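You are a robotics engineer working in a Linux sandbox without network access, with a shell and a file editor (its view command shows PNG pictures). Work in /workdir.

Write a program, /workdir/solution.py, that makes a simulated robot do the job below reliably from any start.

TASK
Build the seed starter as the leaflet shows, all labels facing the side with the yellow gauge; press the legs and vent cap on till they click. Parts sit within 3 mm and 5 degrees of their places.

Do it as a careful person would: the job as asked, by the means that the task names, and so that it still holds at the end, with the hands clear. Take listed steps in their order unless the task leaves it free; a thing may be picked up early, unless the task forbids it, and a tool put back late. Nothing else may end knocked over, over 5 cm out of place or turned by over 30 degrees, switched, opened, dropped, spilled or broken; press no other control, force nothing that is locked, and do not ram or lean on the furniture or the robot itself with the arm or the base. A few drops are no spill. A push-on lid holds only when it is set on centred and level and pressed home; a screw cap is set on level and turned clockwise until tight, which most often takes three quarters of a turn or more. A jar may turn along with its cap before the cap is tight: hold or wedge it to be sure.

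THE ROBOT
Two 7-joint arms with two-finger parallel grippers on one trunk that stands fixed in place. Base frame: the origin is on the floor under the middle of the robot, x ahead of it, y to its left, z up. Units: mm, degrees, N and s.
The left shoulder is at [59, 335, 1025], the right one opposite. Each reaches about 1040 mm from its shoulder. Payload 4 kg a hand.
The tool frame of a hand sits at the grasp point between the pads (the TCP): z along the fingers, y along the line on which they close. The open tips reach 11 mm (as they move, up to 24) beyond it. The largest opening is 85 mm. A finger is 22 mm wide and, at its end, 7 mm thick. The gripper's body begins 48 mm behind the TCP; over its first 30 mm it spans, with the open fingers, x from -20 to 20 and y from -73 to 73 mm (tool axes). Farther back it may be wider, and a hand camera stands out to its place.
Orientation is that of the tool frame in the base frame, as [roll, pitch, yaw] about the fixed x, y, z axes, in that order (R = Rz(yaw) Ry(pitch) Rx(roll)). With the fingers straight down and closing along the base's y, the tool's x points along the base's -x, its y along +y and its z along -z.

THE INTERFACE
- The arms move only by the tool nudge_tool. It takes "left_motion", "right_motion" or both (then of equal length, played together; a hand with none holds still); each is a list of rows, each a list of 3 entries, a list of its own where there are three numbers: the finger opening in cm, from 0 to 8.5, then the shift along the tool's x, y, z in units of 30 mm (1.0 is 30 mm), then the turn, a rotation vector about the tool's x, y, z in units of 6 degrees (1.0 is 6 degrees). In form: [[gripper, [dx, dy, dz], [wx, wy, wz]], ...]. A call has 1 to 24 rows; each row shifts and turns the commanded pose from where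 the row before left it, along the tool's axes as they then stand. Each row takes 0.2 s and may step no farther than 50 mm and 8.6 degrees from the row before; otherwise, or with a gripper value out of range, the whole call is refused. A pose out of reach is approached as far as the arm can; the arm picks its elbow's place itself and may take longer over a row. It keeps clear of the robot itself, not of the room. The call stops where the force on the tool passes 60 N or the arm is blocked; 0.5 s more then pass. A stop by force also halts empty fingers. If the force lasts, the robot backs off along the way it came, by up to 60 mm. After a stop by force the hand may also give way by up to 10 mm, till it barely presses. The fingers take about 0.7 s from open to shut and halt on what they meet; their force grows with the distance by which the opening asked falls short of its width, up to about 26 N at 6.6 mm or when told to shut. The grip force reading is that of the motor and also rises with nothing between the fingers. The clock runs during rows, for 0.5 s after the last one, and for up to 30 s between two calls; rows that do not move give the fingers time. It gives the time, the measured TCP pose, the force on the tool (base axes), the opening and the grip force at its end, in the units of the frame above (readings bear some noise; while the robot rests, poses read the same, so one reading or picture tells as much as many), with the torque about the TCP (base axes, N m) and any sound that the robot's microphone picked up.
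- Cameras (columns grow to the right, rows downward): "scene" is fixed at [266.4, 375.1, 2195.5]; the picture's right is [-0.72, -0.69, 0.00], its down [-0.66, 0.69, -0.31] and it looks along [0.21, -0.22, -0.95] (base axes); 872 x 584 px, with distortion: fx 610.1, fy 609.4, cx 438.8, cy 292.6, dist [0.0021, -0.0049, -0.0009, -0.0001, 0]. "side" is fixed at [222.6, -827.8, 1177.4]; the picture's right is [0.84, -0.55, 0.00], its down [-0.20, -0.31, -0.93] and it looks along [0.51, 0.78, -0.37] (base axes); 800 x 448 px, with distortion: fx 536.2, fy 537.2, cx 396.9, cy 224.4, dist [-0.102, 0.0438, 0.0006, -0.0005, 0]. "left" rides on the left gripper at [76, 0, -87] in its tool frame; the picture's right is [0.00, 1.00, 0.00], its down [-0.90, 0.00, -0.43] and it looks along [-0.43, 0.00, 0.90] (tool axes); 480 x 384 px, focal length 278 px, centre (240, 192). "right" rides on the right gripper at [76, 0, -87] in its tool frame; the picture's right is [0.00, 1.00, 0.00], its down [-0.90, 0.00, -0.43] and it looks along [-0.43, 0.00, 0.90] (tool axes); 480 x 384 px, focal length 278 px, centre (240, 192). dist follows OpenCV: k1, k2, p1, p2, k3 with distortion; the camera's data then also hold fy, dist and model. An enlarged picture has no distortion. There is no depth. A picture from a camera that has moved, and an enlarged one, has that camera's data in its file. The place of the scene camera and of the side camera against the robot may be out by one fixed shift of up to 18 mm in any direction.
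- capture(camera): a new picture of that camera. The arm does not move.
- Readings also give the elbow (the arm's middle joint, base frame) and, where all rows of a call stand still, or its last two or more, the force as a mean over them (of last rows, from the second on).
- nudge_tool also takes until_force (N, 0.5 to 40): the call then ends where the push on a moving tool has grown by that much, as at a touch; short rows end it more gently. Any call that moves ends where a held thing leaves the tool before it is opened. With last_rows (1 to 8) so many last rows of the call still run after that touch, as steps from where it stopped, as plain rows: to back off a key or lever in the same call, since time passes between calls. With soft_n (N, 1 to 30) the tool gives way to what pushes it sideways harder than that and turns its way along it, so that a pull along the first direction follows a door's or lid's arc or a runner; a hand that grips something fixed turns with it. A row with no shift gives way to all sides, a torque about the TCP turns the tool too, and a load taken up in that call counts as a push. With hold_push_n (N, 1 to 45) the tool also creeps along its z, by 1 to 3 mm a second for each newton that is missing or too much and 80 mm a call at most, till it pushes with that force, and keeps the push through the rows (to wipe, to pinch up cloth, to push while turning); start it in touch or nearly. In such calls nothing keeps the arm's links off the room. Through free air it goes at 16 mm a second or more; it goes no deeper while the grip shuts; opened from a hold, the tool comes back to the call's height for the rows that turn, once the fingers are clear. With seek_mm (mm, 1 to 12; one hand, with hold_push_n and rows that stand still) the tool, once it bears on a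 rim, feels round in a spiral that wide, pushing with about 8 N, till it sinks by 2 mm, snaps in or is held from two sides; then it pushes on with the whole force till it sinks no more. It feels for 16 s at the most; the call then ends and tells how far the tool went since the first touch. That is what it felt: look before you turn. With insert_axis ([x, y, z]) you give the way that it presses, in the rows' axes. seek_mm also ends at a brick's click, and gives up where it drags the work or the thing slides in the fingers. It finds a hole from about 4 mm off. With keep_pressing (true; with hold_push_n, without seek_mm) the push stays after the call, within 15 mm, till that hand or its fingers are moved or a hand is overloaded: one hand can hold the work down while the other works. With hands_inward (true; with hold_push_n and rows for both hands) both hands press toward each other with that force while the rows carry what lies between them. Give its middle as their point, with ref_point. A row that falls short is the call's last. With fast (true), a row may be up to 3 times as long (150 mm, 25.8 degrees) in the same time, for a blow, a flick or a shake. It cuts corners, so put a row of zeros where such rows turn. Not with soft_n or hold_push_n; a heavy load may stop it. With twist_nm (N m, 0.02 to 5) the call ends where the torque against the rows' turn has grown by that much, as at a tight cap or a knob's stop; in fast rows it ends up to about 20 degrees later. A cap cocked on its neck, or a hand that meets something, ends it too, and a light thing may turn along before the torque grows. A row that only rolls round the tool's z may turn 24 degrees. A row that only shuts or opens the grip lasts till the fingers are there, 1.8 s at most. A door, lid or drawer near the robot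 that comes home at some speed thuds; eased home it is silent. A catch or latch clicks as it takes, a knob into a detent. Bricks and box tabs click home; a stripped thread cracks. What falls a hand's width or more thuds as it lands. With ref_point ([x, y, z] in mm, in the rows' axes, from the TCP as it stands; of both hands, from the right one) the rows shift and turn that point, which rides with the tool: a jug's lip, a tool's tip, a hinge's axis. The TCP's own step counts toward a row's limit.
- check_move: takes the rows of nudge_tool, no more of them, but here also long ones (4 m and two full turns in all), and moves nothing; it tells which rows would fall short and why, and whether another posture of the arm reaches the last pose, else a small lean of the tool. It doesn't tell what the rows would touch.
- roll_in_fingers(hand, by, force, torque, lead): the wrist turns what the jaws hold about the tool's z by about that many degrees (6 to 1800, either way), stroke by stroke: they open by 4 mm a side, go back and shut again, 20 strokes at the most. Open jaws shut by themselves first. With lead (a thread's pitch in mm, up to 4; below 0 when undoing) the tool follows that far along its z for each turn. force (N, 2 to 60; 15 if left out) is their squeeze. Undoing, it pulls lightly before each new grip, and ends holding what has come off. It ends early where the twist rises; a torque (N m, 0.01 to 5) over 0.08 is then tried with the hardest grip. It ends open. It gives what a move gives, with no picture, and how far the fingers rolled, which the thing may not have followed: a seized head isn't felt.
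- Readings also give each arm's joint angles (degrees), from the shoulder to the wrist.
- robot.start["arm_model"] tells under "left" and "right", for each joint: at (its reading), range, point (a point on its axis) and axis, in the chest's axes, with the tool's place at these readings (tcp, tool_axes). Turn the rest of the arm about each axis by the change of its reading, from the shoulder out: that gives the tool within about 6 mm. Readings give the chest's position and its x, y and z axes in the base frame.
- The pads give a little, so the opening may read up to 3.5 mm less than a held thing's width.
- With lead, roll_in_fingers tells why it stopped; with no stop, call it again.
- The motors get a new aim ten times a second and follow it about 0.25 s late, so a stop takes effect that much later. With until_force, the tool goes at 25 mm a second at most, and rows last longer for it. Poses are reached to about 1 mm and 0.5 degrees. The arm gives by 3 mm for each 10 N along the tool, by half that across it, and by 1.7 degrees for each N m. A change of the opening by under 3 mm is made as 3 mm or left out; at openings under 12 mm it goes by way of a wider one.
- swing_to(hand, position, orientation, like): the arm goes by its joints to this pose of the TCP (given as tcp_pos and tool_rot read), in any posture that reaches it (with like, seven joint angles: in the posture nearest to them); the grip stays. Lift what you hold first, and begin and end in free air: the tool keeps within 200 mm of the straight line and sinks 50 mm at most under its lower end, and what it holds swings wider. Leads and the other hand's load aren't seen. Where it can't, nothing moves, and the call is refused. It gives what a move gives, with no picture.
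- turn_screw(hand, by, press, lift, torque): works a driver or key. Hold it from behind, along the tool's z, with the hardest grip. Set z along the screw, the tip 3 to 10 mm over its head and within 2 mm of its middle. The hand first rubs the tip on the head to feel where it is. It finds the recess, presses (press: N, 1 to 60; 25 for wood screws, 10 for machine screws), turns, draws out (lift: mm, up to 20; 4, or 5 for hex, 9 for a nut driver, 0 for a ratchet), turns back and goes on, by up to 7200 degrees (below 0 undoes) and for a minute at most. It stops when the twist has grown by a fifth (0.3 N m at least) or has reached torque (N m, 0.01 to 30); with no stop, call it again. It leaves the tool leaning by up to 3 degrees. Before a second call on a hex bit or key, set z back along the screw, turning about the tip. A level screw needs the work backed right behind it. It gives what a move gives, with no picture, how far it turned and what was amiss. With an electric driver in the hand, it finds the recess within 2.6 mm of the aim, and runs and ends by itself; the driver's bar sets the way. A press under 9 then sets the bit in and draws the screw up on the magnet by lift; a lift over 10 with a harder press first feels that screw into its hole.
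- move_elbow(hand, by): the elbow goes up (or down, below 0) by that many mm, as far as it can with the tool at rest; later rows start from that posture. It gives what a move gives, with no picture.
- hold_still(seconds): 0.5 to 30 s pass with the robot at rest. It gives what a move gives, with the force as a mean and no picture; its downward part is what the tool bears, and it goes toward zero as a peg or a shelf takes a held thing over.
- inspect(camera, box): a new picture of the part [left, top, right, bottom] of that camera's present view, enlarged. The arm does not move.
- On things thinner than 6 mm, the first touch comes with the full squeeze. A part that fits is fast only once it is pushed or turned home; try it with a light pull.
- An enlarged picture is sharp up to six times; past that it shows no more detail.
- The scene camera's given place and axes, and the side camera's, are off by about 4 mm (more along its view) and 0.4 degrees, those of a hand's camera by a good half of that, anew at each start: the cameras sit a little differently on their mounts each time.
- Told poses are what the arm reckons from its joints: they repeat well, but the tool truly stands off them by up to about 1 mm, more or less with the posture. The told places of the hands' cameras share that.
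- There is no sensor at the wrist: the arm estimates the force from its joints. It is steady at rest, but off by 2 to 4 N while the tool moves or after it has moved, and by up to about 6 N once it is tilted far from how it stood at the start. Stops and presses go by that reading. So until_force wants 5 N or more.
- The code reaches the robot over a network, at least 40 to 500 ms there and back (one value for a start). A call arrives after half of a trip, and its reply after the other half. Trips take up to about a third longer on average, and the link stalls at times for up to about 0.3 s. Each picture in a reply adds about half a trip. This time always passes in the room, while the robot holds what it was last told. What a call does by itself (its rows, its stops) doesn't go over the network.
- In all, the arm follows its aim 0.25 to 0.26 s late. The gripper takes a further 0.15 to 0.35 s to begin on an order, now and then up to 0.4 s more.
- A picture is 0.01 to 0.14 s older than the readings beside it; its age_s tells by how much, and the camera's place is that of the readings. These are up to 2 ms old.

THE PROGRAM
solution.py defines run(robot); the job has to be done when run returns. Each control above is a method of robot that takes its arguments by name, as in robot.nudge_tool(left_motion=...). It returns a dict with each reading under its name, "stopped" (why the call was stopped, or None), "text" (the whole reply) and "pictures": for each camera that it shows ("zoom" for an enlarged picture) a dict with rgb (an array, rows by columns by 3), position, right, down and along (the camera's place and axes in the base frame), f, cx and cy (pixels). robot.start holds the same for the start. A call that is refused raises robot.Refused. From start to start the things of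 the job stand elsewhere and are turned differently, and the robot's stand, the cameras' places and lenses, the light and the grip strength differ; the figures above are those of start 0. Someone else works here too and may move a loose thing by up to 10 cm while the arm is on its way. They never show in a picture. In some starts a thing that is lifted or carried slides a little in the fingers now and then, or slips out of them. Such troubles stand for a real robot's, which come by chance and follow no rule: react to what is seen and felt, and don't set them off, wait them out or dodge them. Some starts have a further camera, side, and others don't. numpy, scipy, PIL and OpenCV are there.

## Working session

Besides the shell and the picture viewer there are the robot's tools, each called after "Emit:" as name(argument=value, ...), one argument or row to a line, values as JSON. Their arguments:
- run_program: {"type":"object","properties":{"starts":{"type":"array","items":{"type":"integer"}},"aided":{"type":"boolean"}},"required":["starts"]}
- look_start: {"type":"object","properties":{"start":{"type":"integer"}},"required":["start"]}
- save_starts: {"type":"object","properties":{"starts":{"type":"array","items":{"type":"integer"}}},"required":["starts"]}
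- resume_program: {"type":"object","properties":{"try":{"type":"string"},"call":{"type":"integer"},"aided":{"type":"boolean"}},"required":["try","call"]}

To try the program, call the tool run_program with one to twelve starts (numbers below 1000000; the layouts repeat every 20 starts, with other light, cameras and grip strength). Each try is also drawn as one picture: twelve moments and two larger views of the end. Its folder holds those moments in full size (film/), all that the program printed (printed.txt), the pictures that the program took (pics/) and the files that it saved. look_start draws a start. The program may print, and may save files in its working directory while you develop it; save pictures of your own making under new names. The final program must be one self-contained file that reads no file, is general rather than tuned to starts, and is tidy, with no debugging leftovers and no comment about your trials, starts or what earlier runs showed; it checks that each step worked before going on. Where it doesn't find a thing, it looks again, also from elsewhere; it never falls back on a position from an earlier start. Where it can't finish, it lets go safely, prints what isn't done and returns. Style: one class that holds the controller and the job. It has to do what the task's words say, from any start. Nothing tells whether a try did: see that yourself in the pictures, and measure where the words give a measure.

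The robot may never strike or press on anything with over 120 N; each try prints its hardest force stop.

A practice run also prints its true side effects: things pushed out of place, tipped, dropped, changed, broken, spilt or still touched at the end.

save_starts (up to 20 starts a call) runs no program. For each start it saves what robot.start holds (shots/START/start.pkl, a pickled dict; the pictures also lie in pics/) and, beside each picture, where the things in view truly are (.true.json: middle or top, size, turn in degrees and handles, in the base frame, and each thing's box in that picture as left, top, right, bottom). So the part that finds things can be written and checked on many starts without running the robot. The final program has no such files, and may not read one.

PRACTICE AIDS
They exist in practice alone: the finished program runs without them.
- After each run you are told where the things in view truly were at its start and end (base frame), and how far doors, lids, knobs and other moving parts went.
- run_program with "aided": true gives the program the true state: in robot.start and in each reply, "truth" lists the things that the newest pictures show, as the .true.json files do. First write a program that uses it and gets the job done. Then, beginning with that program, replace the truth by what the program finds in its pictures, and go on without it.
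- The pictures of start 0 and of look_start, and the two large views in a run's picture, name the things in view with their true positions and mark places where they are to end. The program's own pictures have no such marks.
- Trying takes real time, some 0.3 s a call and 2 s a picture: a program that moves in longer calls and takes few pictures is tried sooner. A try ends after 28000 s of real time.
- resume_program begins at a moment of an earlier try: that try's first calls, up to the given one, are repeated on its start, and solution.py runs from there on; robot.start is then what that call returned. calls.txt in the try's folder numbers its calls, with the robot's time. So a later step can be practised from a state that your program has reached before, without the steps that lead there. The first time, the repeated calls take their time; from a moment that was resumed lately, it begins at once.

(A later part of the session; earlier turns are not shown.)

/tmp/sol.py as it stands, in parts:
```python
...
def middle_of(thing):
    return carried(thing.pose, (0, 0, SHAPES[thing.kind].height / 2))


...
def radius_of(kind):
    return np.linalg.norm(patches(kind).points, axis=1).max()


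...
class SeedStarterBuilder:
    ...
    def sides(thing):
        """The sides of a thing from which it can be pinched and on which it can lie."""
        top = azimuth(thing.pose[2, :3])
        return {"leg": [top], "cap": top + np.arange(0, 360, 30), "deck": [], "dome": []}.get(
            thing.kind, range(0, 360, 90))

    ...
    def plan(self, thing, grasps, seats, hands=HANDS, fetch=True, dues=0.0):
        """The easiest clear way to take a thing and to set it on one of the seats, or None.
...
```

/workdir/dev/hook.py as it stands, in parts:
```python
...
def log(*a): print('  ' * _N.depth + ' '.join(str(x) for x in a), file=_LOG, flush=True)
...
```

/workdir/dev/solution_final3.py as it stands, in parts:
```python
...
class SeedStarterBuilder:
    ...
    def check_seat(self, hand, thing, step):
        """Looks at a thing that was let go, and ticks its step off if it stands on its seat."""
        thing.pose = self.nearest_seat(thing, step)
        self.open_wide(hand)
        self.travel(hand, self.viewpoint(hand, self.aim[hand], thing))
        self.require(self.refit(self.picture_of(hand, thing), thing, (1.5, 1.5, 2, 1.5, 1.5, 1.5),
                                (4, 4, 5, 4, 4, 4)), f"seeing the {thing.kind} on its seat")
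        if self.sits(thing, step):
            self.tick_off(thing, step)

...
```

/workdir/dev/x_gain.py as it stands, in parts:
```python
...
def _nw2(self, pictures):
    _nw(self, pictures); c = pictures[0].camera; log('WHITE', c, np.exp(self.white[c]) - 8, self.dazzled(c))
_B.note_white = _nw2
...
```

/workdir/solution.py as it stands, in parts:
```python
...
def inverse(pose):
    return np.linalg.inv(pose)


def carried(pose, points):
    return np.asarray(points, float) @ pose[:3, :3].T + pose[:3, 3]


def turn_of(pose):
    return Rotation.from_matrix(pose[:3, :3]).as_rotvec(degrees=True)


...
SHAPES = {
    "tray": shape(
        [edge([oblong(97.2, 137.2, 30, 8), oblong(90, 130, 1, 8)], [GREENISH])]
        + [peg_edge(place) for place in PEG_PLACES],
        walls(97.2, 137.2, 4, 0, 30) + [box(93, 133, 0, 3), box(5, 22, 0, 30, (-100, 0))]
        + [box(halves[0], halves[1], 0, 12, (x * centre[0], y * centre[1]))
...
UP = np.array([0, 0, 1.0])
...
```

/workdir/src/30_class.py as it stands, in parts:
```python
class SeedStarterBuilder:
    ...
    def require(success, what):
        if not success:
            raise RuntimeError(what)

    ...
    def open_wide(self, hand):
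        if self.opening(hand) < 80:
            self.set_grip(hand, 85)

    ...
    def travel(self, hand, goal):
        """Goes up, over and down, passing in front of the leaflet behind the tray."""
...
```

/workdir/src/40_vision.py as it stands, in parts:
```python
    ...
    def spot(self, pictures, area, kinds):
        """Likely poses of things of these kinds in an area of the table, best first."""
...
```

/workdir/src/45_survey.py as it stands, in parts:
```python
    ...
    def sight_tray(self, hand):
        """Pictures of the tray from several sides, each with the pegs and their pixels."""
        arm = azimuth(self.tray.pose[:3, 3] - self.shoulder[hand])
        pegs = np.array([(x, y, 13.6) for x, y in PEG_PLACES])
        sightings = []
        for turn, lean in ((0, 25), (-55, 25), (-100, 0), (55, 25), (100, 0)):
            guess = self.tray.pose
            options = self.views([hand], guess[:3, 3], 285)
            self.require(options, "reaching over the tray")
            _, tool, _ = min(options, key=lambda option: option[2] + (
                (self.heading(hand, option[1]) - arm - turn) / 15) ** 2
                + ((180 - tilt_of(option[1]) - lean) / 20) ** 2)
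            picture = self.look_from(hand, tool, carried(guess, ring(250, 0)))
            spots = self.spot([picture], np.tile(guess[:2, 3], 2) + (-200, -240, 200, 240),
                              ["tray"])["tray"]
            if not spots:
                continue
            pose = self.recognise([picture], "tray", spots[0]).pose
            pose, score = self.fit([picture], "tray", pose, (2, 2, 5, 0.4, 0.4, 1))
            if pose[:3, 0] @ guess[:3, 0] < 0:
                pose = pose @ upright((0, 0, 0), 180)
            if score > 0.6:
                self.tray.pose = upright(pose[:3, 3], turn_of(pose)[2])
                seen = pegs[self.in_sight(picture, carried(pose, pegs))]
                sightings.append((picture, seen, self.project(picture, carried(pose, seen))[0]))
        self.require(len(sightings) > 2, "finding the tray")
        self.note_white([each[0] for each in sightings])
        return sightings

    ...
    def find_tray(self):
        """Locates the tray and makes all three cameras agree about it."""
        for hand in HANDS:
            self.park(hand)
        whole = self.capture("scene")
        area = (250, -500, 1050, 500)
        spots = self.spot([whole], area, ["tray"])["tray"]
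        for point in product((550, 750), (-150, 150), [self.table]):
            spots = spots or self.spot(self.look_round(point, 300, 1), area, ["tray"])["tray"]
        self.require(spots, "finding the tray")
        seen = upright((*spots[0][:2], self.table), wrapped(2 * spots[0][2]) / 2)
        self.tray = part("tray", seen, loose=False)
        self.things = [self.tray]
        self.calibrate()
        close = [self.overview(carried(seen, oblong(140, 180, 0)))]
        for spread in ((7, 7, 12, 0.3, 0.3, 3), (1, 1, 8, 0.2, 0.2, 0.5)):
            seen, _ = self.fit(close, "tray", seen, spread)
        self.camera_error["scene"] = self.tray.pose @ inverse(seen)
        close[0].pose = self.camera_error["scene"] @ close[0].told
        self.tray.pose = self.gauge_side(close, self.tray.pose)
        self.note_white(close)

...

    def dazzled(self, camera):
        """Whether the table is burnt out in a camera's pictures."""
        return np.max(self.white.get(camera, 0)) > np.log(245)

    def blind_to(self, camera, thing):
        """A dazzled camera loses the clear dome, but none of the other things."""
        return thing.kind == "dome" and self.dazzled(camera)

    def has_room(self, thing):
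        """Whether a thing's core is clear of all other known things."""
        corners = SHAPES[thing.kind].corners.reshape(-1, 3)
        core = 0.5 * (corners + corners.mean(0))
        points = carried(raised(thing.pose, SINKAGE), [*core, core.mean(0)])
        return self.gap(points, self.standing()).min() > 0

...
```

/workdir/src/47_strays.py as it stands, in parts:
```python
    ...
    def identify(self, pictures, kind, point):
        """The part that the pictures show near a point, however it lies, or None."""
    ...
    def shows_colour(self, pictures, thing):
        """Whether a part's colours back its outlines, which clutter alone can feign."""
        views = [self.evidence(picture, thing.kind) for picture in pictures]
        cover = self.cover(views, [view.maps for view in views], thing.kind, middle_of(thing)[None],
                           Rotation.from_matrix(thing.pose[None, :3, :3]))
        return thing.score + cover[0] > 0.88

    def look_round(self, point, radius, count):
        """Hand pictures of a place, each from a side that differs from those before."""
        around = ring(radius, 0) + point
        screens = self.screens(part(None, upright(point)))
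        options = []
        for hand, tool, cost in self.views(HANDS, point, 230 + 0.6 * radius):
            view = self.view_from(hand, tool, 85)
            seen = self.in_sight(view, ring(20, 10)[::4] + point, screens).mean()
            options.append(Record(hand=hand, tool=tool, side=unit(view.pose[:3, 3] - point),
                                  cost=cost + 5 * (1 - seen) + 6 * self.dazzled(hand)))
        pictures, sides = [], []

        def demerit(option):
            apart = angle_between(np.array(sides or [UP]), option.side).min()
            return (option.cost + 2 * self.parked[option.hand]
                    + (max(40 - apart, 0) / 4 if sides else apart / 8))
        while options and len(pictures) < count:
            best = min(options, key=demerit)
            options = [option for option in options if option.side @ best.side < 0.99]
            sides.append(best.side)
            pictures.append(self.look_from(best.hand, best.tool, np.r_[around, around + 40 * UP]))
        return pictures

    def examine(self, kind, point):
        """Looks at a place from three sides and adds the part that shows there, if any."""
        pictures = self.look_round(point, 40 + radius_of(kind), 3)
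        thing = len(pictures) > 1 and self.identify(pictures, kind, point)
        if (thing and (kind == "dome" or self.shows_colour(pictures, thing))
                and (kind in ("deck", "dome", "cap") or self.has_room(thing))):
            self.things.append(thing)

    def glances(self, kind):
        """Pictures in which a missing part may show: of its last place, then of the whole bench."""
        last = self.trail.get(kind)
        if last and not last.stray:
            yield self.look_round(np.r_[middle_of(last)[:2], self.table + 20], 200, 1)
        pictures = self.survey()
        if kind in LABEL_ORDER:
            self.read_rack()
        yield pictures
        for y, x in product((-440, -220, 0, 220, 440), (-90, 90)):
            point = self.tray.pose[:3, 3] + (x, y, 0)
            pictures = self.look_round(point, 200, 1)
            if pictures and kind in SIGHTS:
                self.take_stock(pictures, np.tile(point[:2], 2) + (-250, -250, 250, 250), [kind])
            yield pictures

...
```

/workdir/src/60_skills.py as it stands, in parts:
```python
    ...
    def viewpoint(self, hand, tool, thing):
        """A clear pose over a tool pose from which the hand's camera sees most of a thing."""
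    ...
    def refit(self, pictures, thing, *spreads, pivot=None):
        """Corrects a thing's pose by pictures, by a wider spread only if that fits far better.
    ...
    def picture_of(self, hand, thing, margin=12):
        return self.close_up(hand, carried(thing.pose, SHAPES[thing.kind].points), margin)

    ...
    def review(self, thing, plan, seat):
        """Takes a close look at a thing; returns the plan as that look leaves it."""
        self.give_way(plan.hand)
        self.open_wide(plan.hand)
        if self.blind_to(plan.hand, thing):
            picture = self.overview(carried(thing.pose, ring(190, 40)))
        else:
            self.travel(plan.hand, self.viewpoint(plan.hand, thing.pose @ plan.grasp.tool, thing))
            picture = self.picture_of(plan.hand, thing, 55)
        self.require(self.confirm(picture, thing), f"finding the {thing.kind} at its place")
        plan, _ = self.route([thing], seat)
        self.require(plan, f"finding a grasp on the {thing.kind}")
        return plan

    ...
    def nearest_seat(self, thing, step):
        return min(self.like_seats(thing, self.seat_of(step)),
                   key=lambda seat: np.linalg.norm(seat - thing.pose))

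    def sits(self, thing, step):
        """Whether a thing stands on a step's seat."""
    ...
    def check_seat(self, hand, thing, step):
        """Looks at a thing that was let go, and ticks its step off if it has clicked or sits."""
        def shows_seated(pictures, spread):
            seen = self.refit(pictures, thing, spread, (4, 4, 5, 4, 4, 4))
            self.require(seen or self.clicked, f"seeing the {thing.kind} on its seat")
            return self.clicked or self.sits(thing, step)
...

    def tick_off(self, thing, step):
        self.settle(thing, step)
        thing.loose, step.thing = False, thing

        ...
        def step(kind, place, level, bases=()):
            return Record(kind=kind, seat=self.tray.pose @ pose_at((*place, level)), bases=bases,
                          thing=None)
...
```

View /workdir/runs/056_start142/f172.jpg

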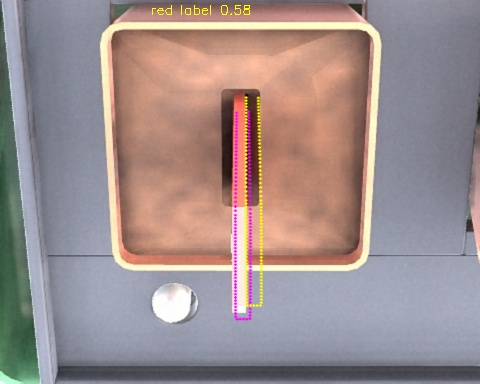

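```bash
cd /workdir && python - <<'EOF'
import re
def sub(f,a,b,n=1):
    s=open(f).read(); assert s.count(a)==n,(f,a,s.count(a)); open(f,'w').write(s.replace(a,b))
S='src/45_survey.py'; T='src/47_strays.py'; K='src/60_skills.py'
sub(S,'''    def dazzled(self, camera):
        """Whether the table is burnt out in a camera's pictures."""
        return np.max(self.white.get(camera, 0)) > np.log(245)

    def blind_to(self, camera, thing):
        """A dazzled camera loses the clear dome, but none of the other things."""
        return thing.kind == "dome" and self.dazzled(camera)
''','''    def blind_to(self, camera, kind):
        """A camera in which the table is burnt out loses the clear dome, but no other thing."""
        return kind == "dome" and self.white[camera].max() > np.log(245)
''')
sub(S,'''            spots = spots or self.spot(self.look_round(point, 300, 1), area, ["tray"])["tray"]
''','''            if not spots:
                spots = self.spot(self.look_round("tray", point, 300), area, ["tray"])["tray"]
''')
sub(T,'''    def look_round(self, point, radius, count):
        """Hand pictures of a place, each from a side that differs from those before."""
''','''    def look_round(self, kind, point, radius, count=1):
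        """Hand pictures of a place where a part may be, each from a new side."""
''')
sub(T,'6 * self.dazzled(hand)','6 * self.blind_to(hand, kind)')
sub(T,'''        pictures = self.look_round(point, 40 + radius_of(kind), 3)
        thing = len(pictures) > 1 and self.identify(pictures, kind, point)
        if (thing and (kind == "dome" or self.shows_colour(pictures, thing))
                and (kind in ("deck", "dome", "cap") or self.has_room(thing))):
            self.things.append(thing)
''','''        pictures = self.look_round(kind, point, 40 + radius_of(kind), 3)
        thing = len(pictures) > 1 and self.identify(pictures, kind, point)
        if not thing or not (kind == "dome" or self.shows_colour(pictures, thing)):
            return
        due = next(step for step in self.steps if step.kind == kind and not step.thing)
        if kind in ("deck", "dome", "cap") or self.has_room(thing) or self.sits(thing, due):
            self.things.append(thing)
''')
sub(T,'self.look_round(np.r_[middle_of(last)[:2], self.table + 20], 200, 1)','self.look_round(kind, np.r_[middle_of(last)[:2], self.table + 20], 200)')
sub(T,'self.look_round(point, 200, 1)','self.look_round(kind, point, 200)')
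sub(K,'self.blind_to(plan.hand, thing)','self.blind_to(plan.hand, thing.kind)')
s=open(K).read()
a=s.index('        def shows_seated'); b=s.index('    def tick_off')
s=s[:a]+'''        kind, wide = thing.kind, (4, 4, 5, 4, 4, 4)
        thing.pose = self.nearest_seat(thing, step)
        self.open_wide(hand)
        self.travel(hand, self.viewpoint(hand, self.aim[hand], thing))
        seen = not self.blind_to(hand, kind) and self.refit(
            [self.picture_of(hand, thing)], thing, (1.5, 1.5, 2, 1.5, 1.5, 1.5), wide)
        if not (self.clicked or (seen and self.sits(thing, step))):
            # One view tells a height poorly, so a doubt is settled from three sides.
            pictures = self.look_round(kind, middle_of(thing), 40 + radius_of(kind), 3)
            self.require(pictures and self.refit(pictures, thing, (2, 2, 4, 2, 2, 2), wide),
                         f"seeing the {kind} on its seat")
        if self.clicked or self.sits(thing, step):
            self.tick_off(thing, step)

'''+s[b:]
open(K,'w').write(s)
EOF
grep -n "look_round\|dazzled\|blind_to\|self.white" src/*.py; sed -n 1,60p src/30_class.py; grep -n "def table_colour" -A14 src/40_vision.py; grep -n "def fit" -A50 src/40_vision.py
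```

```text
src/30_class.py:24:        self.white = {}
src/45_survey.py:190:                spots = self.spot(self.look_round("tray", point, 300), area, ["tray"])["tray"]
src/45_survey.py:207:        self.white[pictures[0].camera] = self.table_colour(
src/45_survey.py:210:    def blind_to(self, camera, kind):
src/45_survey.py:212:        return kind == "dome" and self.white[camera].max() > np.log(245)
src/47_strays.py:31:        red, green, blue = np.moveaxis(np.log(picture.rgb + 8) - self.white[picture.camera], -1, 0)
src/47_strays.py:191:    def look_round(self, kind, point, radius, count=1):
src/47_strays.py:200:                                  cost=cost + 5 * (1 - seen) + 6 * self.blind_to(hand, kind)))
src/47_strays.py:216:        pictures = self.look_round(kind, point, 40 + radius_of(kind), 3)
src/47_strays.py:228:            yield self.look_round(kind, np.r_[middle_of(last)[:2], self.table + 20], 200)
src/47_strays.py:235:            pictures = self.look_round(kind, point, 200)
src/60_skills.py:115:        if self.blind_to(plan.hand, thing.kind):
src/60_skills.py:316:        seen = not self.blind_to(hand, kind) and self.refit(
src/60_skills.py:320:            pictures = self.look_round(kind, middle_of(thing), 40 + radius_of(kind), 3)
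class SeedStarterBuilder:
    """The controller of both arms and the job that they do."""

    def __init__(self, robot):
        self.robot = robot
        self.readings = robot.start
        self.clicked = False
        self.table = TABLE_GUESS
        self.camera_error = {camera: np.eye(4) for camera in ("scene", *HANDS)}
        self.shoulder = {hand: np.add(robot.start["chest position"],
                                      robot.start["arm_model"][hand]["point"][0]) * (1, 1, 0)
                         + (0, 0, robot.start["chest position"][2]) for hand in HANDS}
        self.offset = {}
        self.lens = {hand: self.unpack(robot.start["pictures"][hand], hand) for hand in HANDS}
        self.aim = {hand: self.tool(hand) for hand in HANDS}
        self.grip = dict.fromkeys(HANDS, 85.0)
        self.load = dict.fromkeys(HANDS)
        self.parked = dict.fromkeys(HANDS, False)
        self.tray = None
        self.things = []
        self.shunned = []
        self.tried = []
        self.trail = {}
        self.white = {}
        self.steps = []
        self.chance = np.random.default_rng(0)

    @staticmethod
    def require(success, what):
        if not success:
            raise RuntimeError(what)

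    # ------------------------------------------------------------------------------- the arms

    def command(self, control, **arguments):
        self.readings = getattr(self.robot, control)(**arguments)
        self.clicked |= "snap" in str(self.readings.get("heard"))
        return not self.readings["stopped"]

    def tool(self, hand):
        """The measured pose of a hand."""
        pose = pose_at(self.readings[hand + "_tcp_pos"])
        pose[:3, :3] = Rotation.from_euler("xyz", self.readings[hand + "_tool_rot"],
                                           degrees=True).as_matrix()
        return pose

    def opening(self, hand):
        return float(np.clip(self.readings[hand + "_grip_width"], 0, 85))

    def force(self, hand):
        return np.array(self.readings[hand + "_ft_force"], float)

    def tangled(self, hand):
        """Whether an arm's wrist has turned over, so that it lacks its usual range."""
        roll, bend = self.readings[hand + "_joint angles"][4:6]
        return abs(roll) > 110 or bend < 0

    def follow(self, hand, poses, **options):
        """Sends a hand through poses, one a row; False if it was stopped."""
        for first in range(0, len(poses), 24):
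220:    def table_colour(logs):
221-        """The commonest light colour of a top view."""
222-        logs = logs[np.isfinite(logs[..., 0])]
223-        light = logs.mean(1)
224-        return np.median(logs[light > np.percentile(light, 70) - 0.25], axis=0)
225-
226-    def spot(self, pictures, area, kinds):
227-        """Likely poses of things of these kinds in an area of the table, best first."""
228-        views = {height: self.top_view(pictures, area, self.table + height)
229-                 for height in {0}.union(*(SIGHTS[kind].heights for kind in kinds))}
230-        if np.isfinite(views[0]).sum() < 3000:
231-            return {kind: [] for kind in kinds}
232-        table = self.table_colour(views[0])
233-        spots = {}
234-        for kind in kinds:
152:    def fit(self, pictures, kind, guess, spread, pivot=None, screens=()):
153-        """The pose of a thing from its outlines, with the share of them that really show.
154-
155-        `spread` tells how far the guess may be out: three shifts and three turns about the
156-        axes of `pivot`, which are by default the base's, through the thing's middle.
157-        """
158-        spread = np.array(spread, float)
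159-        if pivot is None:
160-            pivot = upright(carried(guess, (0, 0, SHAPES[kind].height / 2)))
161-        hold = inverse(pivot) @ guess
162-        size = np.linalg.norm(carried(hold, SHAPES[kind].points), axis=1).max()
163-        reach = 2 * np.hypot(spread[:3].max(), size * np.radians(spread[3:].max()))
164-        draws = np.random.default_rng(0).normal(size=(1500, 6))
165-        change, score = np.zeros(6), 0.0
166-        for stage, share in enumerate((1, 0.5, 0.2, 0.1, 0.05, 0, 0, 0)):
167-            here = pivot @ pose_at(change[:3], change[3:])
168-            cuts = [self.profiles(picture, kind, here @ hold, here, screens,
169-                                  max(reach * share, 1.5)) for picture in pictures]
170-            cuts = [cut for cut in cuts if cut]
171-            if not cuts:
172-                return guess, 0.0
173-            if stage < 3:
174-                trials = np.vstack([np.zeros(6), draws * spread * share])
175-                merit = sum(self.support(cut, trials, reach * share / 12) for cut in cuts)
176-                merit = merit / len(cuts) - 0.008 * (((change + trials) / spread) ** 2).sum(1)
177-                change = change + trials[merit.argmax()]
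178-                continue
179-            found = [self.edge_places(cut, max(reach * share, 0.5) * cut.scale + 1.5)
180-                     for cut in cuts]
181-            offsets, weights = (np.concatenate(each) for each in zip(*found))
182-            slopes = np.vstack([cut.slopes for cut in cuts])
183-            noise = np.concatenate([np.full(len(cut.slopes), 0.4 + 0.08 * cut.scale)
184-                                    for cut in cuts])
185-            step = np.zeros(6)
186-            for slack in (4, 2, 1, 1):
187-                miss = (offsets - slopes @ step) / noise
188-                trust = 0.25 * weights ** 2 / (1 + (miss / slack) ** 2) / noise ** 2
189-                step = np.linalg.solve(slopes.T * trust @ slopes + np.diag(spread ** -2.0),
190-                                       slopes.T * trust @ offsets - change / spread ** 2)
191-            change = change + step
192-            score = ((weights > 0.3) & (abs(miss) < 2.5)).sum() / max(len(miss), 25)
193-        return pivot @ pose_at(change[:3], change[3:]) @ hold, float(score)
194-
195-    @staticmethod
196-    def support(cut, trials, blur):
197-        """Mean edge strength under the outline for each trial change of the pose."""
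198-        width = 2 * int(blur * cut.scale) + 1
199-        strength = cv2.dilate(np.tanh(cut.strength).astype(np.float32), np.ones((1, width)))
200-        strength = cv2.blur(strength, (width, 1))
201-        index = np.clip(np.rint(cut.slopes @ trials.T).astype(int) + cut.half, 0, 2 * cut.half)
202-        return np.take_along_axis(strength, index, 1).mean(0)
```

```bash
cd /workdir && python - <<'EOF'
def sub(f,a,b,n=1):
    s=open(f).read(); assert s.count(a)==n,(f,a,s.count(a)); open(f,'w').write(s.replace(a,b))
T='src/47_strays.py'; K='src/60_skills.py'
sub(T,'''        due = next(step for step in self.steps if step.kind == kind and not step.thing)
        if kind in ("deck", "dome", "cap") or self.has_room(thing) or self.sits(thing, due):
''','''        due = next(step for step in self.steps if not step.thing)
        if (kind in ("deck", "dome", "cap") or self.has_room(thing)
                or (due.kind == kind and self.sits(thing, due))):
''')
sub(K,'self.require(pictures and self.refit(','self.require(self.refit(')
sub('dev/x_gain.py',"self.dazzled(c)","self.blind_to(c, 'dome')")
EOF
python dev/build.py && awk 'length>100' solution.py; python -m pyflakes solution.py 2>&1 | head; cp solution.py dev/solution_final7.py
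cat > dev/x_unseen.py <<'EOF'
# the first look at some seats shows nothing (third pot, dome); for the second label neither do the three views
_cs = _B.check_seat; _rf = _B.refit; _U = Record(blind=0, done=set())
def _cs2(self, hand, thing, step):
    k = [i for i, s in enumerate(self.steps) if s is step][0]
    if k in (4, 7, 12, 14, 17) and k not in _U.done and (np.asarray(self.robot.start['pictures']['left']['rgb']).min(2) > 248).mean() < 0.05:
        _U.done.add(k); _U.blind = 2 if k == 12 else 1; log('UNSEEN', k)
    try: return _cs(self, hand, thing, step)
    finally: _U.blind = 0
def _rf2(self, *a, **k):
    if _U.blind:
        _U.blind -= 1; return 0
    return _rf(self, *a, **k)
_B.check_seat = _cs2; _B.refit = _rf2
_sits = _B.sits
def _sits2(self, thing, step):
    r = _sits(self, thing, step)
    model, miss = SHAPES[thing.kind], inverse(self.nearest_seat(thing, step)) @ thing.pose
    middle = UP * model.height / 2
    log('  SITS', thing.kind, r, 'side', (carried(miss, middle) - middle).round(1), 'high %.1f' % (carried(miss, model.points) - model.points)[:, 2].max(), 'turn', turn_of(miss).round(1))
    return r
_B.sits = _sits2
EOF
python dev/build.py dev/hook.py dev/x_unseen.py && tail -5 solution.py
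```

```text
python3.13: No module named pyflakes
    model, miss = SHAPES[thing.kind], inverse(self.nearest_seat(thing, step)) @ thing.pose
    middle = UP * model.height / 2
    log('  SITS', thing.kind, r, 'side', (carried(miss, middle) - middle).round(1), 'high %.1f' % (carried(miss, model.points) - model.points)[:, 2].max(), 'turn', turn_of(miss).round(1))
    return r
_B.sits = _sits2
```

Emit:
run_program(
  starts=[142,136,137,139,141,144],
  aided=true,
)

```text
start 142: the program ran to its end; ended at 1179 s after 560 calls; force stops 0; side effects: none; picture: runs/057_start142/film.png
truly, at the start (base frame, mm): pot deck middle [581.0, -190.0, 760.0], turned -88.0 degrees; sown pot middle [337.0, 255.0, 770.0], turned -81.0 degrees; sown pot middle [682.0, 314.0, 770.0], turned 70.0 degrees; sown pot middle [433.0, 470.0, 770.0], turned -47.0 degrees; sown pot middle [482.0, 615.0, 770.0], turned 106.0 degrees; sown pot middle [351.0, 483.0, 770.0], turned -80.0 degrees; sown pot middle [457.0, 345.0, 770.0], turned 72.0 degrees; red pot label middle [444.0, -186.0, 786.0], turned -94.0 degrees; yellow pot label middle [453.0, -72.0, 786.0], turned -94.0 degrees; blue pot label middle [447.0, -148.0, 786.0], turned -94.0 degrees; red pot label middle [450.0, -110.0, 786.0], turned -94.0 degrees; yellow pot label middle [442.0, -223.0, 786.0], turned -94.0 degrees; blue pot label middle [439.0, -261.0, 786.0], turned -94.0 degrees; humidity dome middle [669.0, 500.0, 794.0], turned -153.0 degrees; deck leg middle [321.0, -183.0, 748.0], turned 65.0 degrees; deck leg middle [308.0, 81.0, 748.0], turned -107.0 degrees
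truly, at the end (base frame, mm): pot deck middle [516.0, 120.0, 791.0], turned -90.0 degrees; sown pot middle [552.0, 59.0, 774.0], turned -90.0 degrees; sown pot middle [551.0, 179.0, 774.0], turned -90.0 degrees; sown pot middle [480.0, 179.0, 774.0], turned -90.0 degrees; sown pot middle [481.0, 59.0, 774.0], turned -90.0 degrees; sown pot middle [480.0, 119.0, 774.0], turned 90.0 degrees; sown pot middle [552.0, 119.0, 774.0], turned -90.0 degrees; red pot label middle [480.0, 179.0, 812.0], turned -90.0 degrees; yellow pot label middle [551.0, 120.0, 812.0], turned -90.0 degrees; blue pot label middle [551.0, 58.0, 812.0], turned -90.0 degrees; red pot label middle [551.0, 180.0, 812.0], turned -90.0 degrees; yellow pot label middle [479.0, 118.0, 812.0], turned -90.0 degrees; blue pot label middle [480.0, 59.0, 812.0], turned -90.0 degrees; humidity dome middle [518.0, 119.0, 845.0], turned -90.0 degrees; deck leg middle [466.0, 17.0, 769.0], turned 29.0 degrees; deck leg middle [566.0, 221.0, 769.0], turned 16.0 degrees

start 136: the program ran to its end; ended at 1256 s after 633 calls; force stops 0; side effects: none; picture: runs/057_start136/film.png
truly, at the start (base frame, mm): pot deck middle [826.0, -341.0, 760.0], turned -81.0 degrees; sown pot middle [657.0, 401.0, 770.0], turned 17.0 degrees; sown pot middle [575.0, 344.0, 770.0], turned 169.0 degrees; sown pot middle [565.0, 257.0, 770.0], turned 136.0 degrees; sown pot middle [642.0, 507.0, 770.0], turned -13.0 degrees; sown pot middle [552.0, 442.0, 770.0], turned -30.0 degrees; sown pot middle [661.0, 280.0, 770.0], turned 106.0 degrees; red pot label middle [650.0, -231.0, 786.0], turned -96.0 degrees; yellow pot label middle [662.0, -118.0, 786.0], turned -96.0 degrees; blue pot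 label middle [654.0, -193.0, 786.0], turned -96.0 degrees; red pot label middle [658.0, -155.0, 786.0], turned -96.0 degrees; yellow pot label middle [646.0, -269.0, 786.0], turned -96.0 degrees; blue pot label middle [642.0, -307.0, 786.0], turned -96.0 degrees; humidity dome middle [803.0, 419.0, 794.0], turned -90.0 degrees; deck leg middle [554.0, -65.0, 748.0], turned 15.0 degrees; deck leg middle [546.0, -1.0, 748.0], turned 89.0 degrees
truly, at the end (base frame, mm): pot deck middle [715.0, 69.0, 791.0], turned -89.0 degrees; sown pot middle [678.0, 130.0, 774.0], turned -89.0 degrees; sown pot middle [751.0, 10.0, 774.0], turned 91.0 degrees; sown pot middle [750.0, 70.0, 774.0], turned 91.0 degrees; sown pot middle [679.0, 10.0, 774.0], turned -89.0 degrees; sown pot middle [678.0, 70.0, 774.0], turned -89.0 degrees; sown pot middle [750.0, 130.0, 774.0], turned 90.0 degrees; red pot label middle [678.0, 130.0, 812.0], turned -89.0 degrees; yellow pot label middle [750.0, 71.0, 812.0], turned -90.0 degrees; blue pot label middle [751.0, 11.0, 812.0], turned -89.0 degrees; red pot label middle [750.0, 131.0, 812.0], turned -89.0 degrees; yellow pot label middle [679.0, 70.0, 812.0], turned -89.0 degrees; blue pot label middle [679.0, 10.0, 812.0], turned -89.0 degrees; humidity dome middle [716.0, 70.0, 845.0], turned -89.0 degrees; deck leg middle [764.0, 173.0, 769.0], turned 1.0 degrees; deck leg middle [765.0, -31.0, 769.0], turned 1.0 degrees

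start 137: the program ran to its end; ended at 2114 s after 957 calls; force stops 0; side effects: none; picture: runs/057_start137/film.png
truly, at the start (base frame, mm): pot deck middle [616.0, -300.0, 760.0], turned -78.0 degrees; sown pot middle [525.0, 521.0, 770.0], turned 95.0 degrees; sown pot middle [419.0, 299.0, 770.0], turned -150.0 degrees; sown pot middle [351.0, 107.0, 770.0], turned 101.0 degrees; sown pot middle [577.0, 239.0, 770.0], turned -80.0 degrees; sown pot middle [409.0, 215.0, 770.0], turned -149.0 degrees; sown pot middle [715.0, 62.0, 770.0], turned 92.0 degrees; red pot label middle [458.0, -321.0, 786.0], turned -84.0 degrees; yellow pot label middle [445.0, -208.0, 786.0], turned -84.0 degrees; blue pot label middle [454.0, -284.0, 786.0], turned -84.0 degrees; red pot label middle [449.0, -246.0, 786.0], turned -84.0 degrees; yellow pot label middle [462.0, -359.0, 786.0], turned -84.0 degrees; blue pot label middle [466.0, -397.0, 786.0], turned -84.0 degrees; humidity dome middle [698.0, 428.0, 794.0], turned -173.0 degrees; deck leg middle [366.0, -427.0, 748.0], turned -131.0 degrees; deck leg middle [665.0, -61.0, 748.0], turned 60.0 degrees
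truly, at the end (base frame, mm): pot deck middle [515.0, 21.0, 791.0], turned 90.0 degrees; sown pot middle [479.0, -38.0, 774.0], turned 90.0 degrees; sown pot middle [479.0, 22.0, 774.0], turned 90.0 degrees; sown pot middle [551.0, -39.0, 774.0], turned 90.0 degrees; sown pot middle [551.0, 81.0, 774.0], turned -90.0 degrees; sown pot middle [479.0, 81.0, 774.0], turned 90.0 degrees; sown pot middle [551.0, 22.0, 774.0], turned 90.0 degrees; red pot label middle [479.0, 82.0, 812.0], turned -90.0 degrees; yellow pot label middle [550.0, 23.0, 812.0], turned -90.0 degrees; blue pot label middle [550.0, -38.0, 812.0], turned -90.0 degrees; red pot label middle [551.0, 81.0, 812.0], turned -89.0 degrees; yellow pot label middle [479.0, 21.0, 812.0], turned -90.0 degrees; blue pot label middle [479.0, -38.0, 812.0], turned -90.0 degrees; humidity dome middle [516.0, 20.0, 845.0], turned 90.0 degrees; deck leg middle [465.0, -81.0, 769.0], turned 32.0 degrees; deck leg middle [565.0, 123.0, 769.0], turned 1.0 degrees
Failed in bringing the cap down. Not in place: cap.

start 139: the program ran to its end; ended at 1153 s after 585 calls; force stops 0; side effects: none; picture: runs/057_start139/film.png
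truly, at the start (base frame, mm): pot deck middle [816.0, -246.0, 760.0], turned -97.0 degrees; sown pot middle [624.0, 444.0, 770.0], turned -125.0 degrees; sown pot middle [544.0, 569.0, 770.0], turned -120.0 degrees; sown pot middle [557.0, -25.0, 770.0], turned -157.0 degrees; sown pot middle [669.0, 321.0, 770.0], turned -53.0 degrees; sown pot middle [550.0, 254.0, 770.0], turned 77.0 degrees; sown pot middle [717.0, 587.0, 770.0], turned 13.0 degrees; red pot label middle [672.0, -239.0, 786.0], turned -92.0 degrees; yellow pot label middle [677.0, -125.0, 786.0], turned -92.0 degrees; blue pot label middle [674.0, -201.0, 786.0], turned -92.0 degrees; red pot label middle [676.0, -163.0, 786.0], turned -92.0 degrees; yellow pot label middle [671.0, -277.0, 786.0], turned -92.0 degrees; blue pot label middle [669.0, -315.0, 786.0], turned -92.0 degrees; humidity dome middle [812.0, 371.0, 794.0], turned 88.0 degrees; deck leg middle [742.0, -447.0, 748.0], turned 169.0 degrees; deck leg middle [554.0, -97.0, 748.0], turned -139.0 degrees
truly, at the end (base frame, mm): pot deck middle [717.0, 70.0, 791.0], turned -90.0 degrees; sown pot middle [680.0, 129.0, 774.0], turned -90.0 degrees; sown pot middle [680.0, 69.0, 774.0], turned 90.0 degrees; sown pot middle [752.0, 70.0, 774.0], turned 90.0 degrees; sown pot middle [752.0, 129.0, 774.0], turned -90.0 degrees; sown pot middle [752.0, 10.0, 774.0], turned 90.0 degrees; sown pot middle [680.0, 9.0, 774.0], turned -90.0 degrees; red pot label middle [680.0, 129.0, 812.0], turned -90.0 degrees; yellow pot label middle [752.0, 71.0, 812.0], turned -90.0 degrees; blue pot label middle [752.0, 10.0, 812.0], turned -90.0 degrees; red pot label middle [752.0, 130.0, 812.0], turned -90.0 degrees; yellow pot label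 middle [681.0, 70.0, 812.0], turned -91.0 degrees; blue pot label middle [681.0, 9.0, 812.0], turned -90.0 degrees; humidity dome middle [718.0, 69.0, 845.0], turned 90.0 degrees; deck leg middle [766.0, -33.0, 769.0], turned -28.0 degrees; deck leg middle [666.0, 171.0, 769.0], turned 179.0 degrees

start 141: the program ran to its end; ended at 1196 s after 595 calls; force stops 0; side effects: none; picture: runs/057_start141/film.png
truly, at the start (base frame, mm): pot deck middle [735.0, -441.0, 760.0], turned 91.0 degrees; sown pot middle [475.0, 158.0, 770.0], turned 88.0 degrees; sown pot middle [582.0, 444.0, 770.0], turned 90.0 degrees; sown pot middle [569.0, 204.0, 770.0], turned -1.0 degrees; sown pot middle [462.0, 319.0, 770.0], turned -11.0 degrees; sown pot middle [543.0, 315.0, 770.0], turned -102.0 degrees; sown pot middle [775.0, 68.0, 770.0], turned 97.0 degrees; red pot label middle [571.0, -405.0, 786.0], turned -96.0 degrees; yellow pot label middle [583.0, -291.0, 786.0], turned -96.0 degrees; blue pot label middle [575.0, -367.0, 786.0], turned -96.0 degrees; red pot label middle [579.0, -329.0, 786.0], turned -96.0 degrees; yellow pot label middle [567.0, -443.0, 786.0], turned -96.0 degrees; blue pot label middle [564.0, -480.0, 786.0], turned -96.0 degrees; humidity dome middle [801.0, 295.0, 794.0], turned -151.0 degrees; deck leg middle [490.0, -461.0, 748.0], turned -79.0 degrees; deck leg middle [528.0, -230.0, 748.0], turned -22.0 degrees
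truly, at the end (base frame, mm): pot deck middle [617.0, -31.0, 791.0], turned -90.0 degrees; sown pot middle [652.0, -91.0, 774.0], turned 89.0 degrees; sown pot middle [580.0, -91.0, 774.0], turned -90.0 degrees; sown pot middle [652.0, -31.0, 774.0], turned -90.0 degrees; sown pot middle [580.0, -31.0, 774.0], turned -90.0 degrees; sown pot middle [580.0, 29.0, 774.0], turned 90.0 degrees; sown pot middle [653.0, 29.0, 774.0], turned 90.0 degrees; red pot label middle [581.0, 28.0, 812.0], turned -90.0 degrees; yellow pot label middle [653.0, -31.0, 812.0], turned -90.0 degrees; blue pot label middle [652.0, -90.0, 812.0], turned -91.0 degrees; red pot label middle [653.0, 30.0, 812.0], turned -90.0 degrees; yellow pot label middle [580.0, -32.0, 812.0], turned -90.0 degrees; blue pot label middle [580.0, -90.0, 812.0], turned -90.0 degrees; humidity dome middle [617.0, -30.0, 845.0], turned -90.0 degrees; deck leg middle [566.0, -132.0, 769.0], turned 0.0 degrees; deck leg middle [666.0, -132.0, 769.0], turned 0.0 degrees

start 144: the program ran to its end; ended at 1212 s after 584 calls; force stops 0; side effects: none; picture: runs/057_start144/film.png
truly, at the start (base frame, mm): pot deck middle [703.0, -221.0, 760.0], turned 103.0 degrees; sown pot middle [448.0, 363.0, 770.0], turned -171.0 degrees; sown pot middle [588.0, 356.0, 770.0], turned -9.0 degrees; sown pot middle [457.0, 89.0, 770.0], turned 2.0 degrees; sown pot middle [471.0, 527.0, 770.0], turned -15.0 degrees; sown pot middle [492.0, 450.0, 770.0], turned -170.0 degrees; sown pot middle [599.0, 667.0, 770.0], turned -3.0 degrees; red pot label middle [527.0, -227.0, 786.0], turned -95.0 degrees; yellow pot label middle [536.0, -113.0, 786.0], turned -95.0 degrees; blue pot label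 middle [530.0, -189.0, 786.0], turned -95.0 degrees; red pot label middle [533.0, -151.0, 786.0], turned -95.0 degrees; yellow pot label middle [524.0, -265.0, 786.0], turned -95.0 degrees; blue pot label middle [521.0, -302.0, 786.0], turned -95.0 degrees; humidity dome middle [717.0, 397.0, 794.0], turned -86.0 degrees; deck leg middle [815.0, -18.0, 748.0], turned -25.0 degrees; deck leg middle [498.0, -381.0, 748.0], turned 95.0 degrees
truly, at the end (base frame, mm): pot deck middle [615.0, 119.0, 791.0], turned -90.0 degrees; sown pot middle [651.0, 59.0, 774.0], turned 90.0 degrees; sown pot middle [651.0, 180.0, 774.0], turned -90.0 degrees; sown pot middle [651.0, 119.0, 774.0], turned -90.0 degrees; sown pot middle [579.0, 119.0, 774.0], turned -90.0 degrees; sown pot middle [579.0, 180.0, 774.0], turned 90.0 degrees; sown pot middle [579.0, 60.0, 774.0], turned -90.0 degrees; red pot label middle [579.0, 180.0, 812.0], turned -90.0 degrees; yellow pot label middle [651.0, 120.0, 812.0], turned -90.0 degrees; blue pot label middle [651.0, 59.0, 812.0], turned -90.0 degrees; red pot label middle [651.0, 180.0, 812.0], turned -90.0 degrees; yellow pot label middle [579.0, 120.0, 812.0], turned -90.0 degrees; blue pot label middle [579.0, 61.0, 812.0], turned -90.0 degrees; humidity dome middle [615.0, 119.0, 845.0], turned -90.0 degrees; deck leg middle [665.0, 18.0, 769.0], turned 1.0 degrees; deck leg middle [565.0, 222.0, 769.0], turned 0.0 degrees
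```

```bash
cd /workdir; grep -n "install\|FAIL\|UNSEEN\|TANGLED\|GLIDE\|REFUSED\|STOP" runs/057_start137/log.txt | tail -70 | cut -c1-250
```

```text
55:> install leg[564.7 -82.4 744.1 | yaw -0.0 tilt 0.0] @44 t=111
82:> install leg[564.9 121.6 744.1 | yaw -0.0 tilt 0.0] @82 t=191
109:> install leg[464.7 -82.3 744.1 | yaw -0.0 tilt 0.0] @120 t=277
125:    STOP stopped in row 5 (left hand): the held thing left the tool; the commanded pose is now the measured one
127:    GLIDE left to [464.9 -81.9 833.9 | yaw -120.0 tilt 180.0] at [506.0 34.2 861.5 | yaw -96.2 tilt 144.4] F [-1.2 -0.7 -1.2] j [-4.1, 44.3, -28.9, 96.9, -24.8, 39.2, 99.0] time_s: 341.3
128:    FAIL carrying the leg
179:> install leg[464.9 121.7 744.1 | yaw -0.0 tilt 0.0] @192 t=441
209:    STOP stopped in row 11 (right hand): the held thing left the tool; the commanded pose is now the measured one
210:    GLIDE right to [464.8 86.7 815.8 | yaw -0.0 tilt 180.0] at [494.3 24.5 816.3 | yaw 53.3 tilt 159.3] F [-0.2  0.2  0.3] j [33.9, 38.7, -2.7, 103.5, -14.2, 18.6, 30.3] time_s: 531.5
211:    FAIL carrying the leg
245:> install deck[514.8 19.7 784.1 | yaw -0.0 tilt 0.0] @262 t=628
265:  UNSEEN 4
273:> install pot[550.8 79.6 744.1 | yaw -0.0 tilt 0.0] @296 t=704
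296:> install pot[550.8 19.6 744.1 | yaw -0.0 tilt 0.0] @320 t=757
332:> install pot[550.8 -40.4 744.1 | yaw -0.0 tilt 0.0] @339 t=793
350:  UNSEEN 7
358:> install pot[478.8 79.7 744.1 | yaw -0.0 tilt 0.0] @370 t=862
380:> install pot[478.8 19.7 744.1 | yaw -0.0 tilt 0.0] @395 t=926
389:    FAIL gripping the pot
422:> install pot[478.8 -40.3 744.1 | yaw -0.0 tilt 0.0] @433 t=1007
433:    STOP stopped in row 22 (left hand): the held thing left the tool; the commanded pose is now the measured one
434:    GLIDE left to [480.3 -38.1 890.2 | yaw -90.5 tilt 180.0] at [503.6 244.9 842.1 | yaw 3.7 tilt 179.7] F [-1.2 -1.7 -1.6] j [-3.9, 35.5, -21.8, 101.9, 17.6, 45.6, -30.3] time_s: 1032.6
435:    FAIL carrying the pot
452:    STOP stopped in row 2 (right hand): the held thing left the tool; the commanded pose is now the measured one
453:    GLIDE right to [535.8 231.7 818.5 | yaw 112.4 tilt 147.1] at [535.0 232.0 817.8 | yaw 112.5 tilt 147.0] F [-1.7 -0.5 -1.4] j [20.6, 78.0, -64.0, 44.0, 33.5, 63.6, 61.9] time_s: 1087.5
454:    FAIL lifting the pot
456:    STOP stopped in row 1 (right hand): the held thing left the tool; the commanded pose is now the measured one
515:> install red label[550.8 79.6 772.1 | yaw -0.0 tilt 0.0] @512 t=1192
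537:> install yellow label[550.8 19.6 772.1 | yaw -0.0 tilt 0.0] @534 t=1238
554:  UNSEEN 12
558:    FAIL seeing the yellow label on its seat
562:    TANGLED right [-33.7, 52.4, -55.1, 93.7, 166.8, -44.5, -86.2]
573:> install blue label[550.8 -40.4 772.1 | yaw -0.0 tilt 0.0] @573 t=1323
575:    TANGLED right [-28.3, 47.8, -43.5, 94.4, 153.3, -46.8, -75.0]
596:> install red label[478.8 79.7 772.1 | yaw -0.0 tilt 0.0] @594 t=1378
613:  UNSEEN 14
620:> install yellow label[478.8 19.7 772.1 | yaw -0.0 tilt 0.0] @620 t=1429
622:    TANGLED right [-23.2, 54.3, -53.5, 87.7, 168.2, -53.0, -83.3]
643:> install blue label[478.8 -40.3 772.1 | yaw -0.0 tilt 0.0] @641 t=1477
665:> install dome[514.8 19.7 790.6 | yaw -0.0 tilt 0.0] @660 t=1510
685:  UNSEEN 17
693:> install cap[514.8 19.7 888.6 | yaw -0.0 tilt 0.0] @695 t=1589
706:    GLIDE left to [481.7 19.3 939.6 | yaw 0.2 tilt 180.0] at [528.6 45.8 926.5 | yaw -4.8 tilt 179.4] F [ 2.5 -0.6 -1.6] j [175.5, -61.9, 96.5, 77.3, 61.6, 89.9, -66.4] time_s: 1615.4
707:    FAIL carrying the cap
731:    GLIDE left to [481.4 19.3 938.8 | yaw 0.2 tilt 180.0] at [474.6 35.5 940.6 | yaw -3.3 tilt 179.5] F [-1.5 -1.6 -1.2] j [175.3, -61.2, 90.6, 84.6, 61.2, 91.6, -77.0] time_s: 1660.9
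732:    FAIL carrying the cap
759:    GLIDE left to [516.2 19.2 939.8 | yaw -89.6 tilt 180.0] at [506.4 42.7 932.8 | yaw -89.3 tilt 179.9] F [ 0.7  0.3 -2.1] j [175.4, -61.7, 94.1, 80.0, 61.4, 91.1, 14.6] time_s: 1707.8
760:    FAIL bringing the cap down
787:    GLIDE left to [516.3 20.2 939.6 | yaw -89.6 tilt 179.9] at [506.0 42.4 932.9 | yaw -89.3 tilt 179.9] F [ 0.   0.2 -1.2] j [175.5, -63.2, 91.7, 80.1, 63.4, 93.0, 13.3] time_s: 1758.1
788:    FAIL bringing the cap down
810:    STOP stopped in row 10 (left hand): the held thing left the tool; the commanded pose is now the measured one
812:    GLIDE left to [480.8 89.4 915.6 | yaw -89.6 tilt 180.0] at [498.3 145.9 916.0 | yaw -79.7 tilt 179.8] F [ 0.4  1.9 -1.5] j [159.7, -60.7, 91.4, 93.6, 60.9, 87.2, 7.5] time_s: 1793.0
813:    FAIL carrying the cap
834:    GLIDE left to [482.2 19.3 940.3 | yaw 0.4 tilt 180.0] at [475.7 36.2 940.3 | yaw 3.7 tilt 179.9] F [-0.3  0.2 -1. ] j [175.6, -60.9, 91.2, 84.4, 61.0, 91.6, -83.8] time_s: 1835.4
835:    FAIL carrying the cap
859:    GLIDE left to [481.3 19.3 939.5 | yaw 0.4 tilt 180.0] at [474.4 36.7 940.9 | yaw 0.0 tilt 179.5] F [ 0.9  0.1 -1.7] j [175.4, -60.7, 91.0, 85.0, 61.2, 91.5, -80.5] time_s: 1871.3
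860:    FAIL carrying the cap
881:    STOP stopped in row 7 (left hand): the held thing left the tool; the commanded pose is now the measured one
882:    GLIDE left to [480.8 89.5 916.0 | yaw -89.6 tilt 180.0] at [502.6 238.1 807.2 | yaw 22.6 tilt 179.6] F [ 0.7  0.7 -1.8] j [147.9, -68.0, 99.3, 105.8, 71.1, 75.7, -92.2] time_s: 1906.7
883:    FAIL carrying the cap
904:    GLIDE left to [481.2 19.3 939.9 | yaw 0.4 tilt 180.0] at [472.4 36.6 939.6 | yaw -2.2 tilt 179.6] F [ 0.3  0.  -0.2] j [175.3, -61.3, 90.5, 84.9, 61.1, 91.8, -78.4] time_s: 1954.8
905:    FAIL carrying the cap
932:    GLIDE left to [516.3 18.8 940.7 | yaw -89.3 tilt 179.8] at [507.7 42.5 933.6 | yaw -88.8 tilt 179.6] F [-0.8  0.2 -1.8] j [175.4, -61.9, 93.5, 80.0, 61.9, 91.4, 13.9] time_s: 2000.6
933:    FAIL bringing the cap down
960:    GLIDE left to [516.4 19.1 940.3 | yaw -89.3 tilt 179.9] at [504.9 41.5 932.8 | yaw -89.0 tilt 179.6] F [-0.2  1.4 -3. ] j [175.3, -62.5, 92.5, 80.6, 62.6, 91.9, 13.2] time_s: 2042.7
961:    FAIL bringing the cap down
988:    GLIDE left to [516.3 19.3 940.7 | yaw -89.1 tilt 179.9] at [506.0 41.5 934.0 | yaw -88.7 tilt 179.4] F [-0.2  1.8  0. ] j [175.2, -62.6, 92.4, 80.1, 62.3, 92.0, 13.5] time_s: 2084.7
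989:    FAIL bringing the cap down
```

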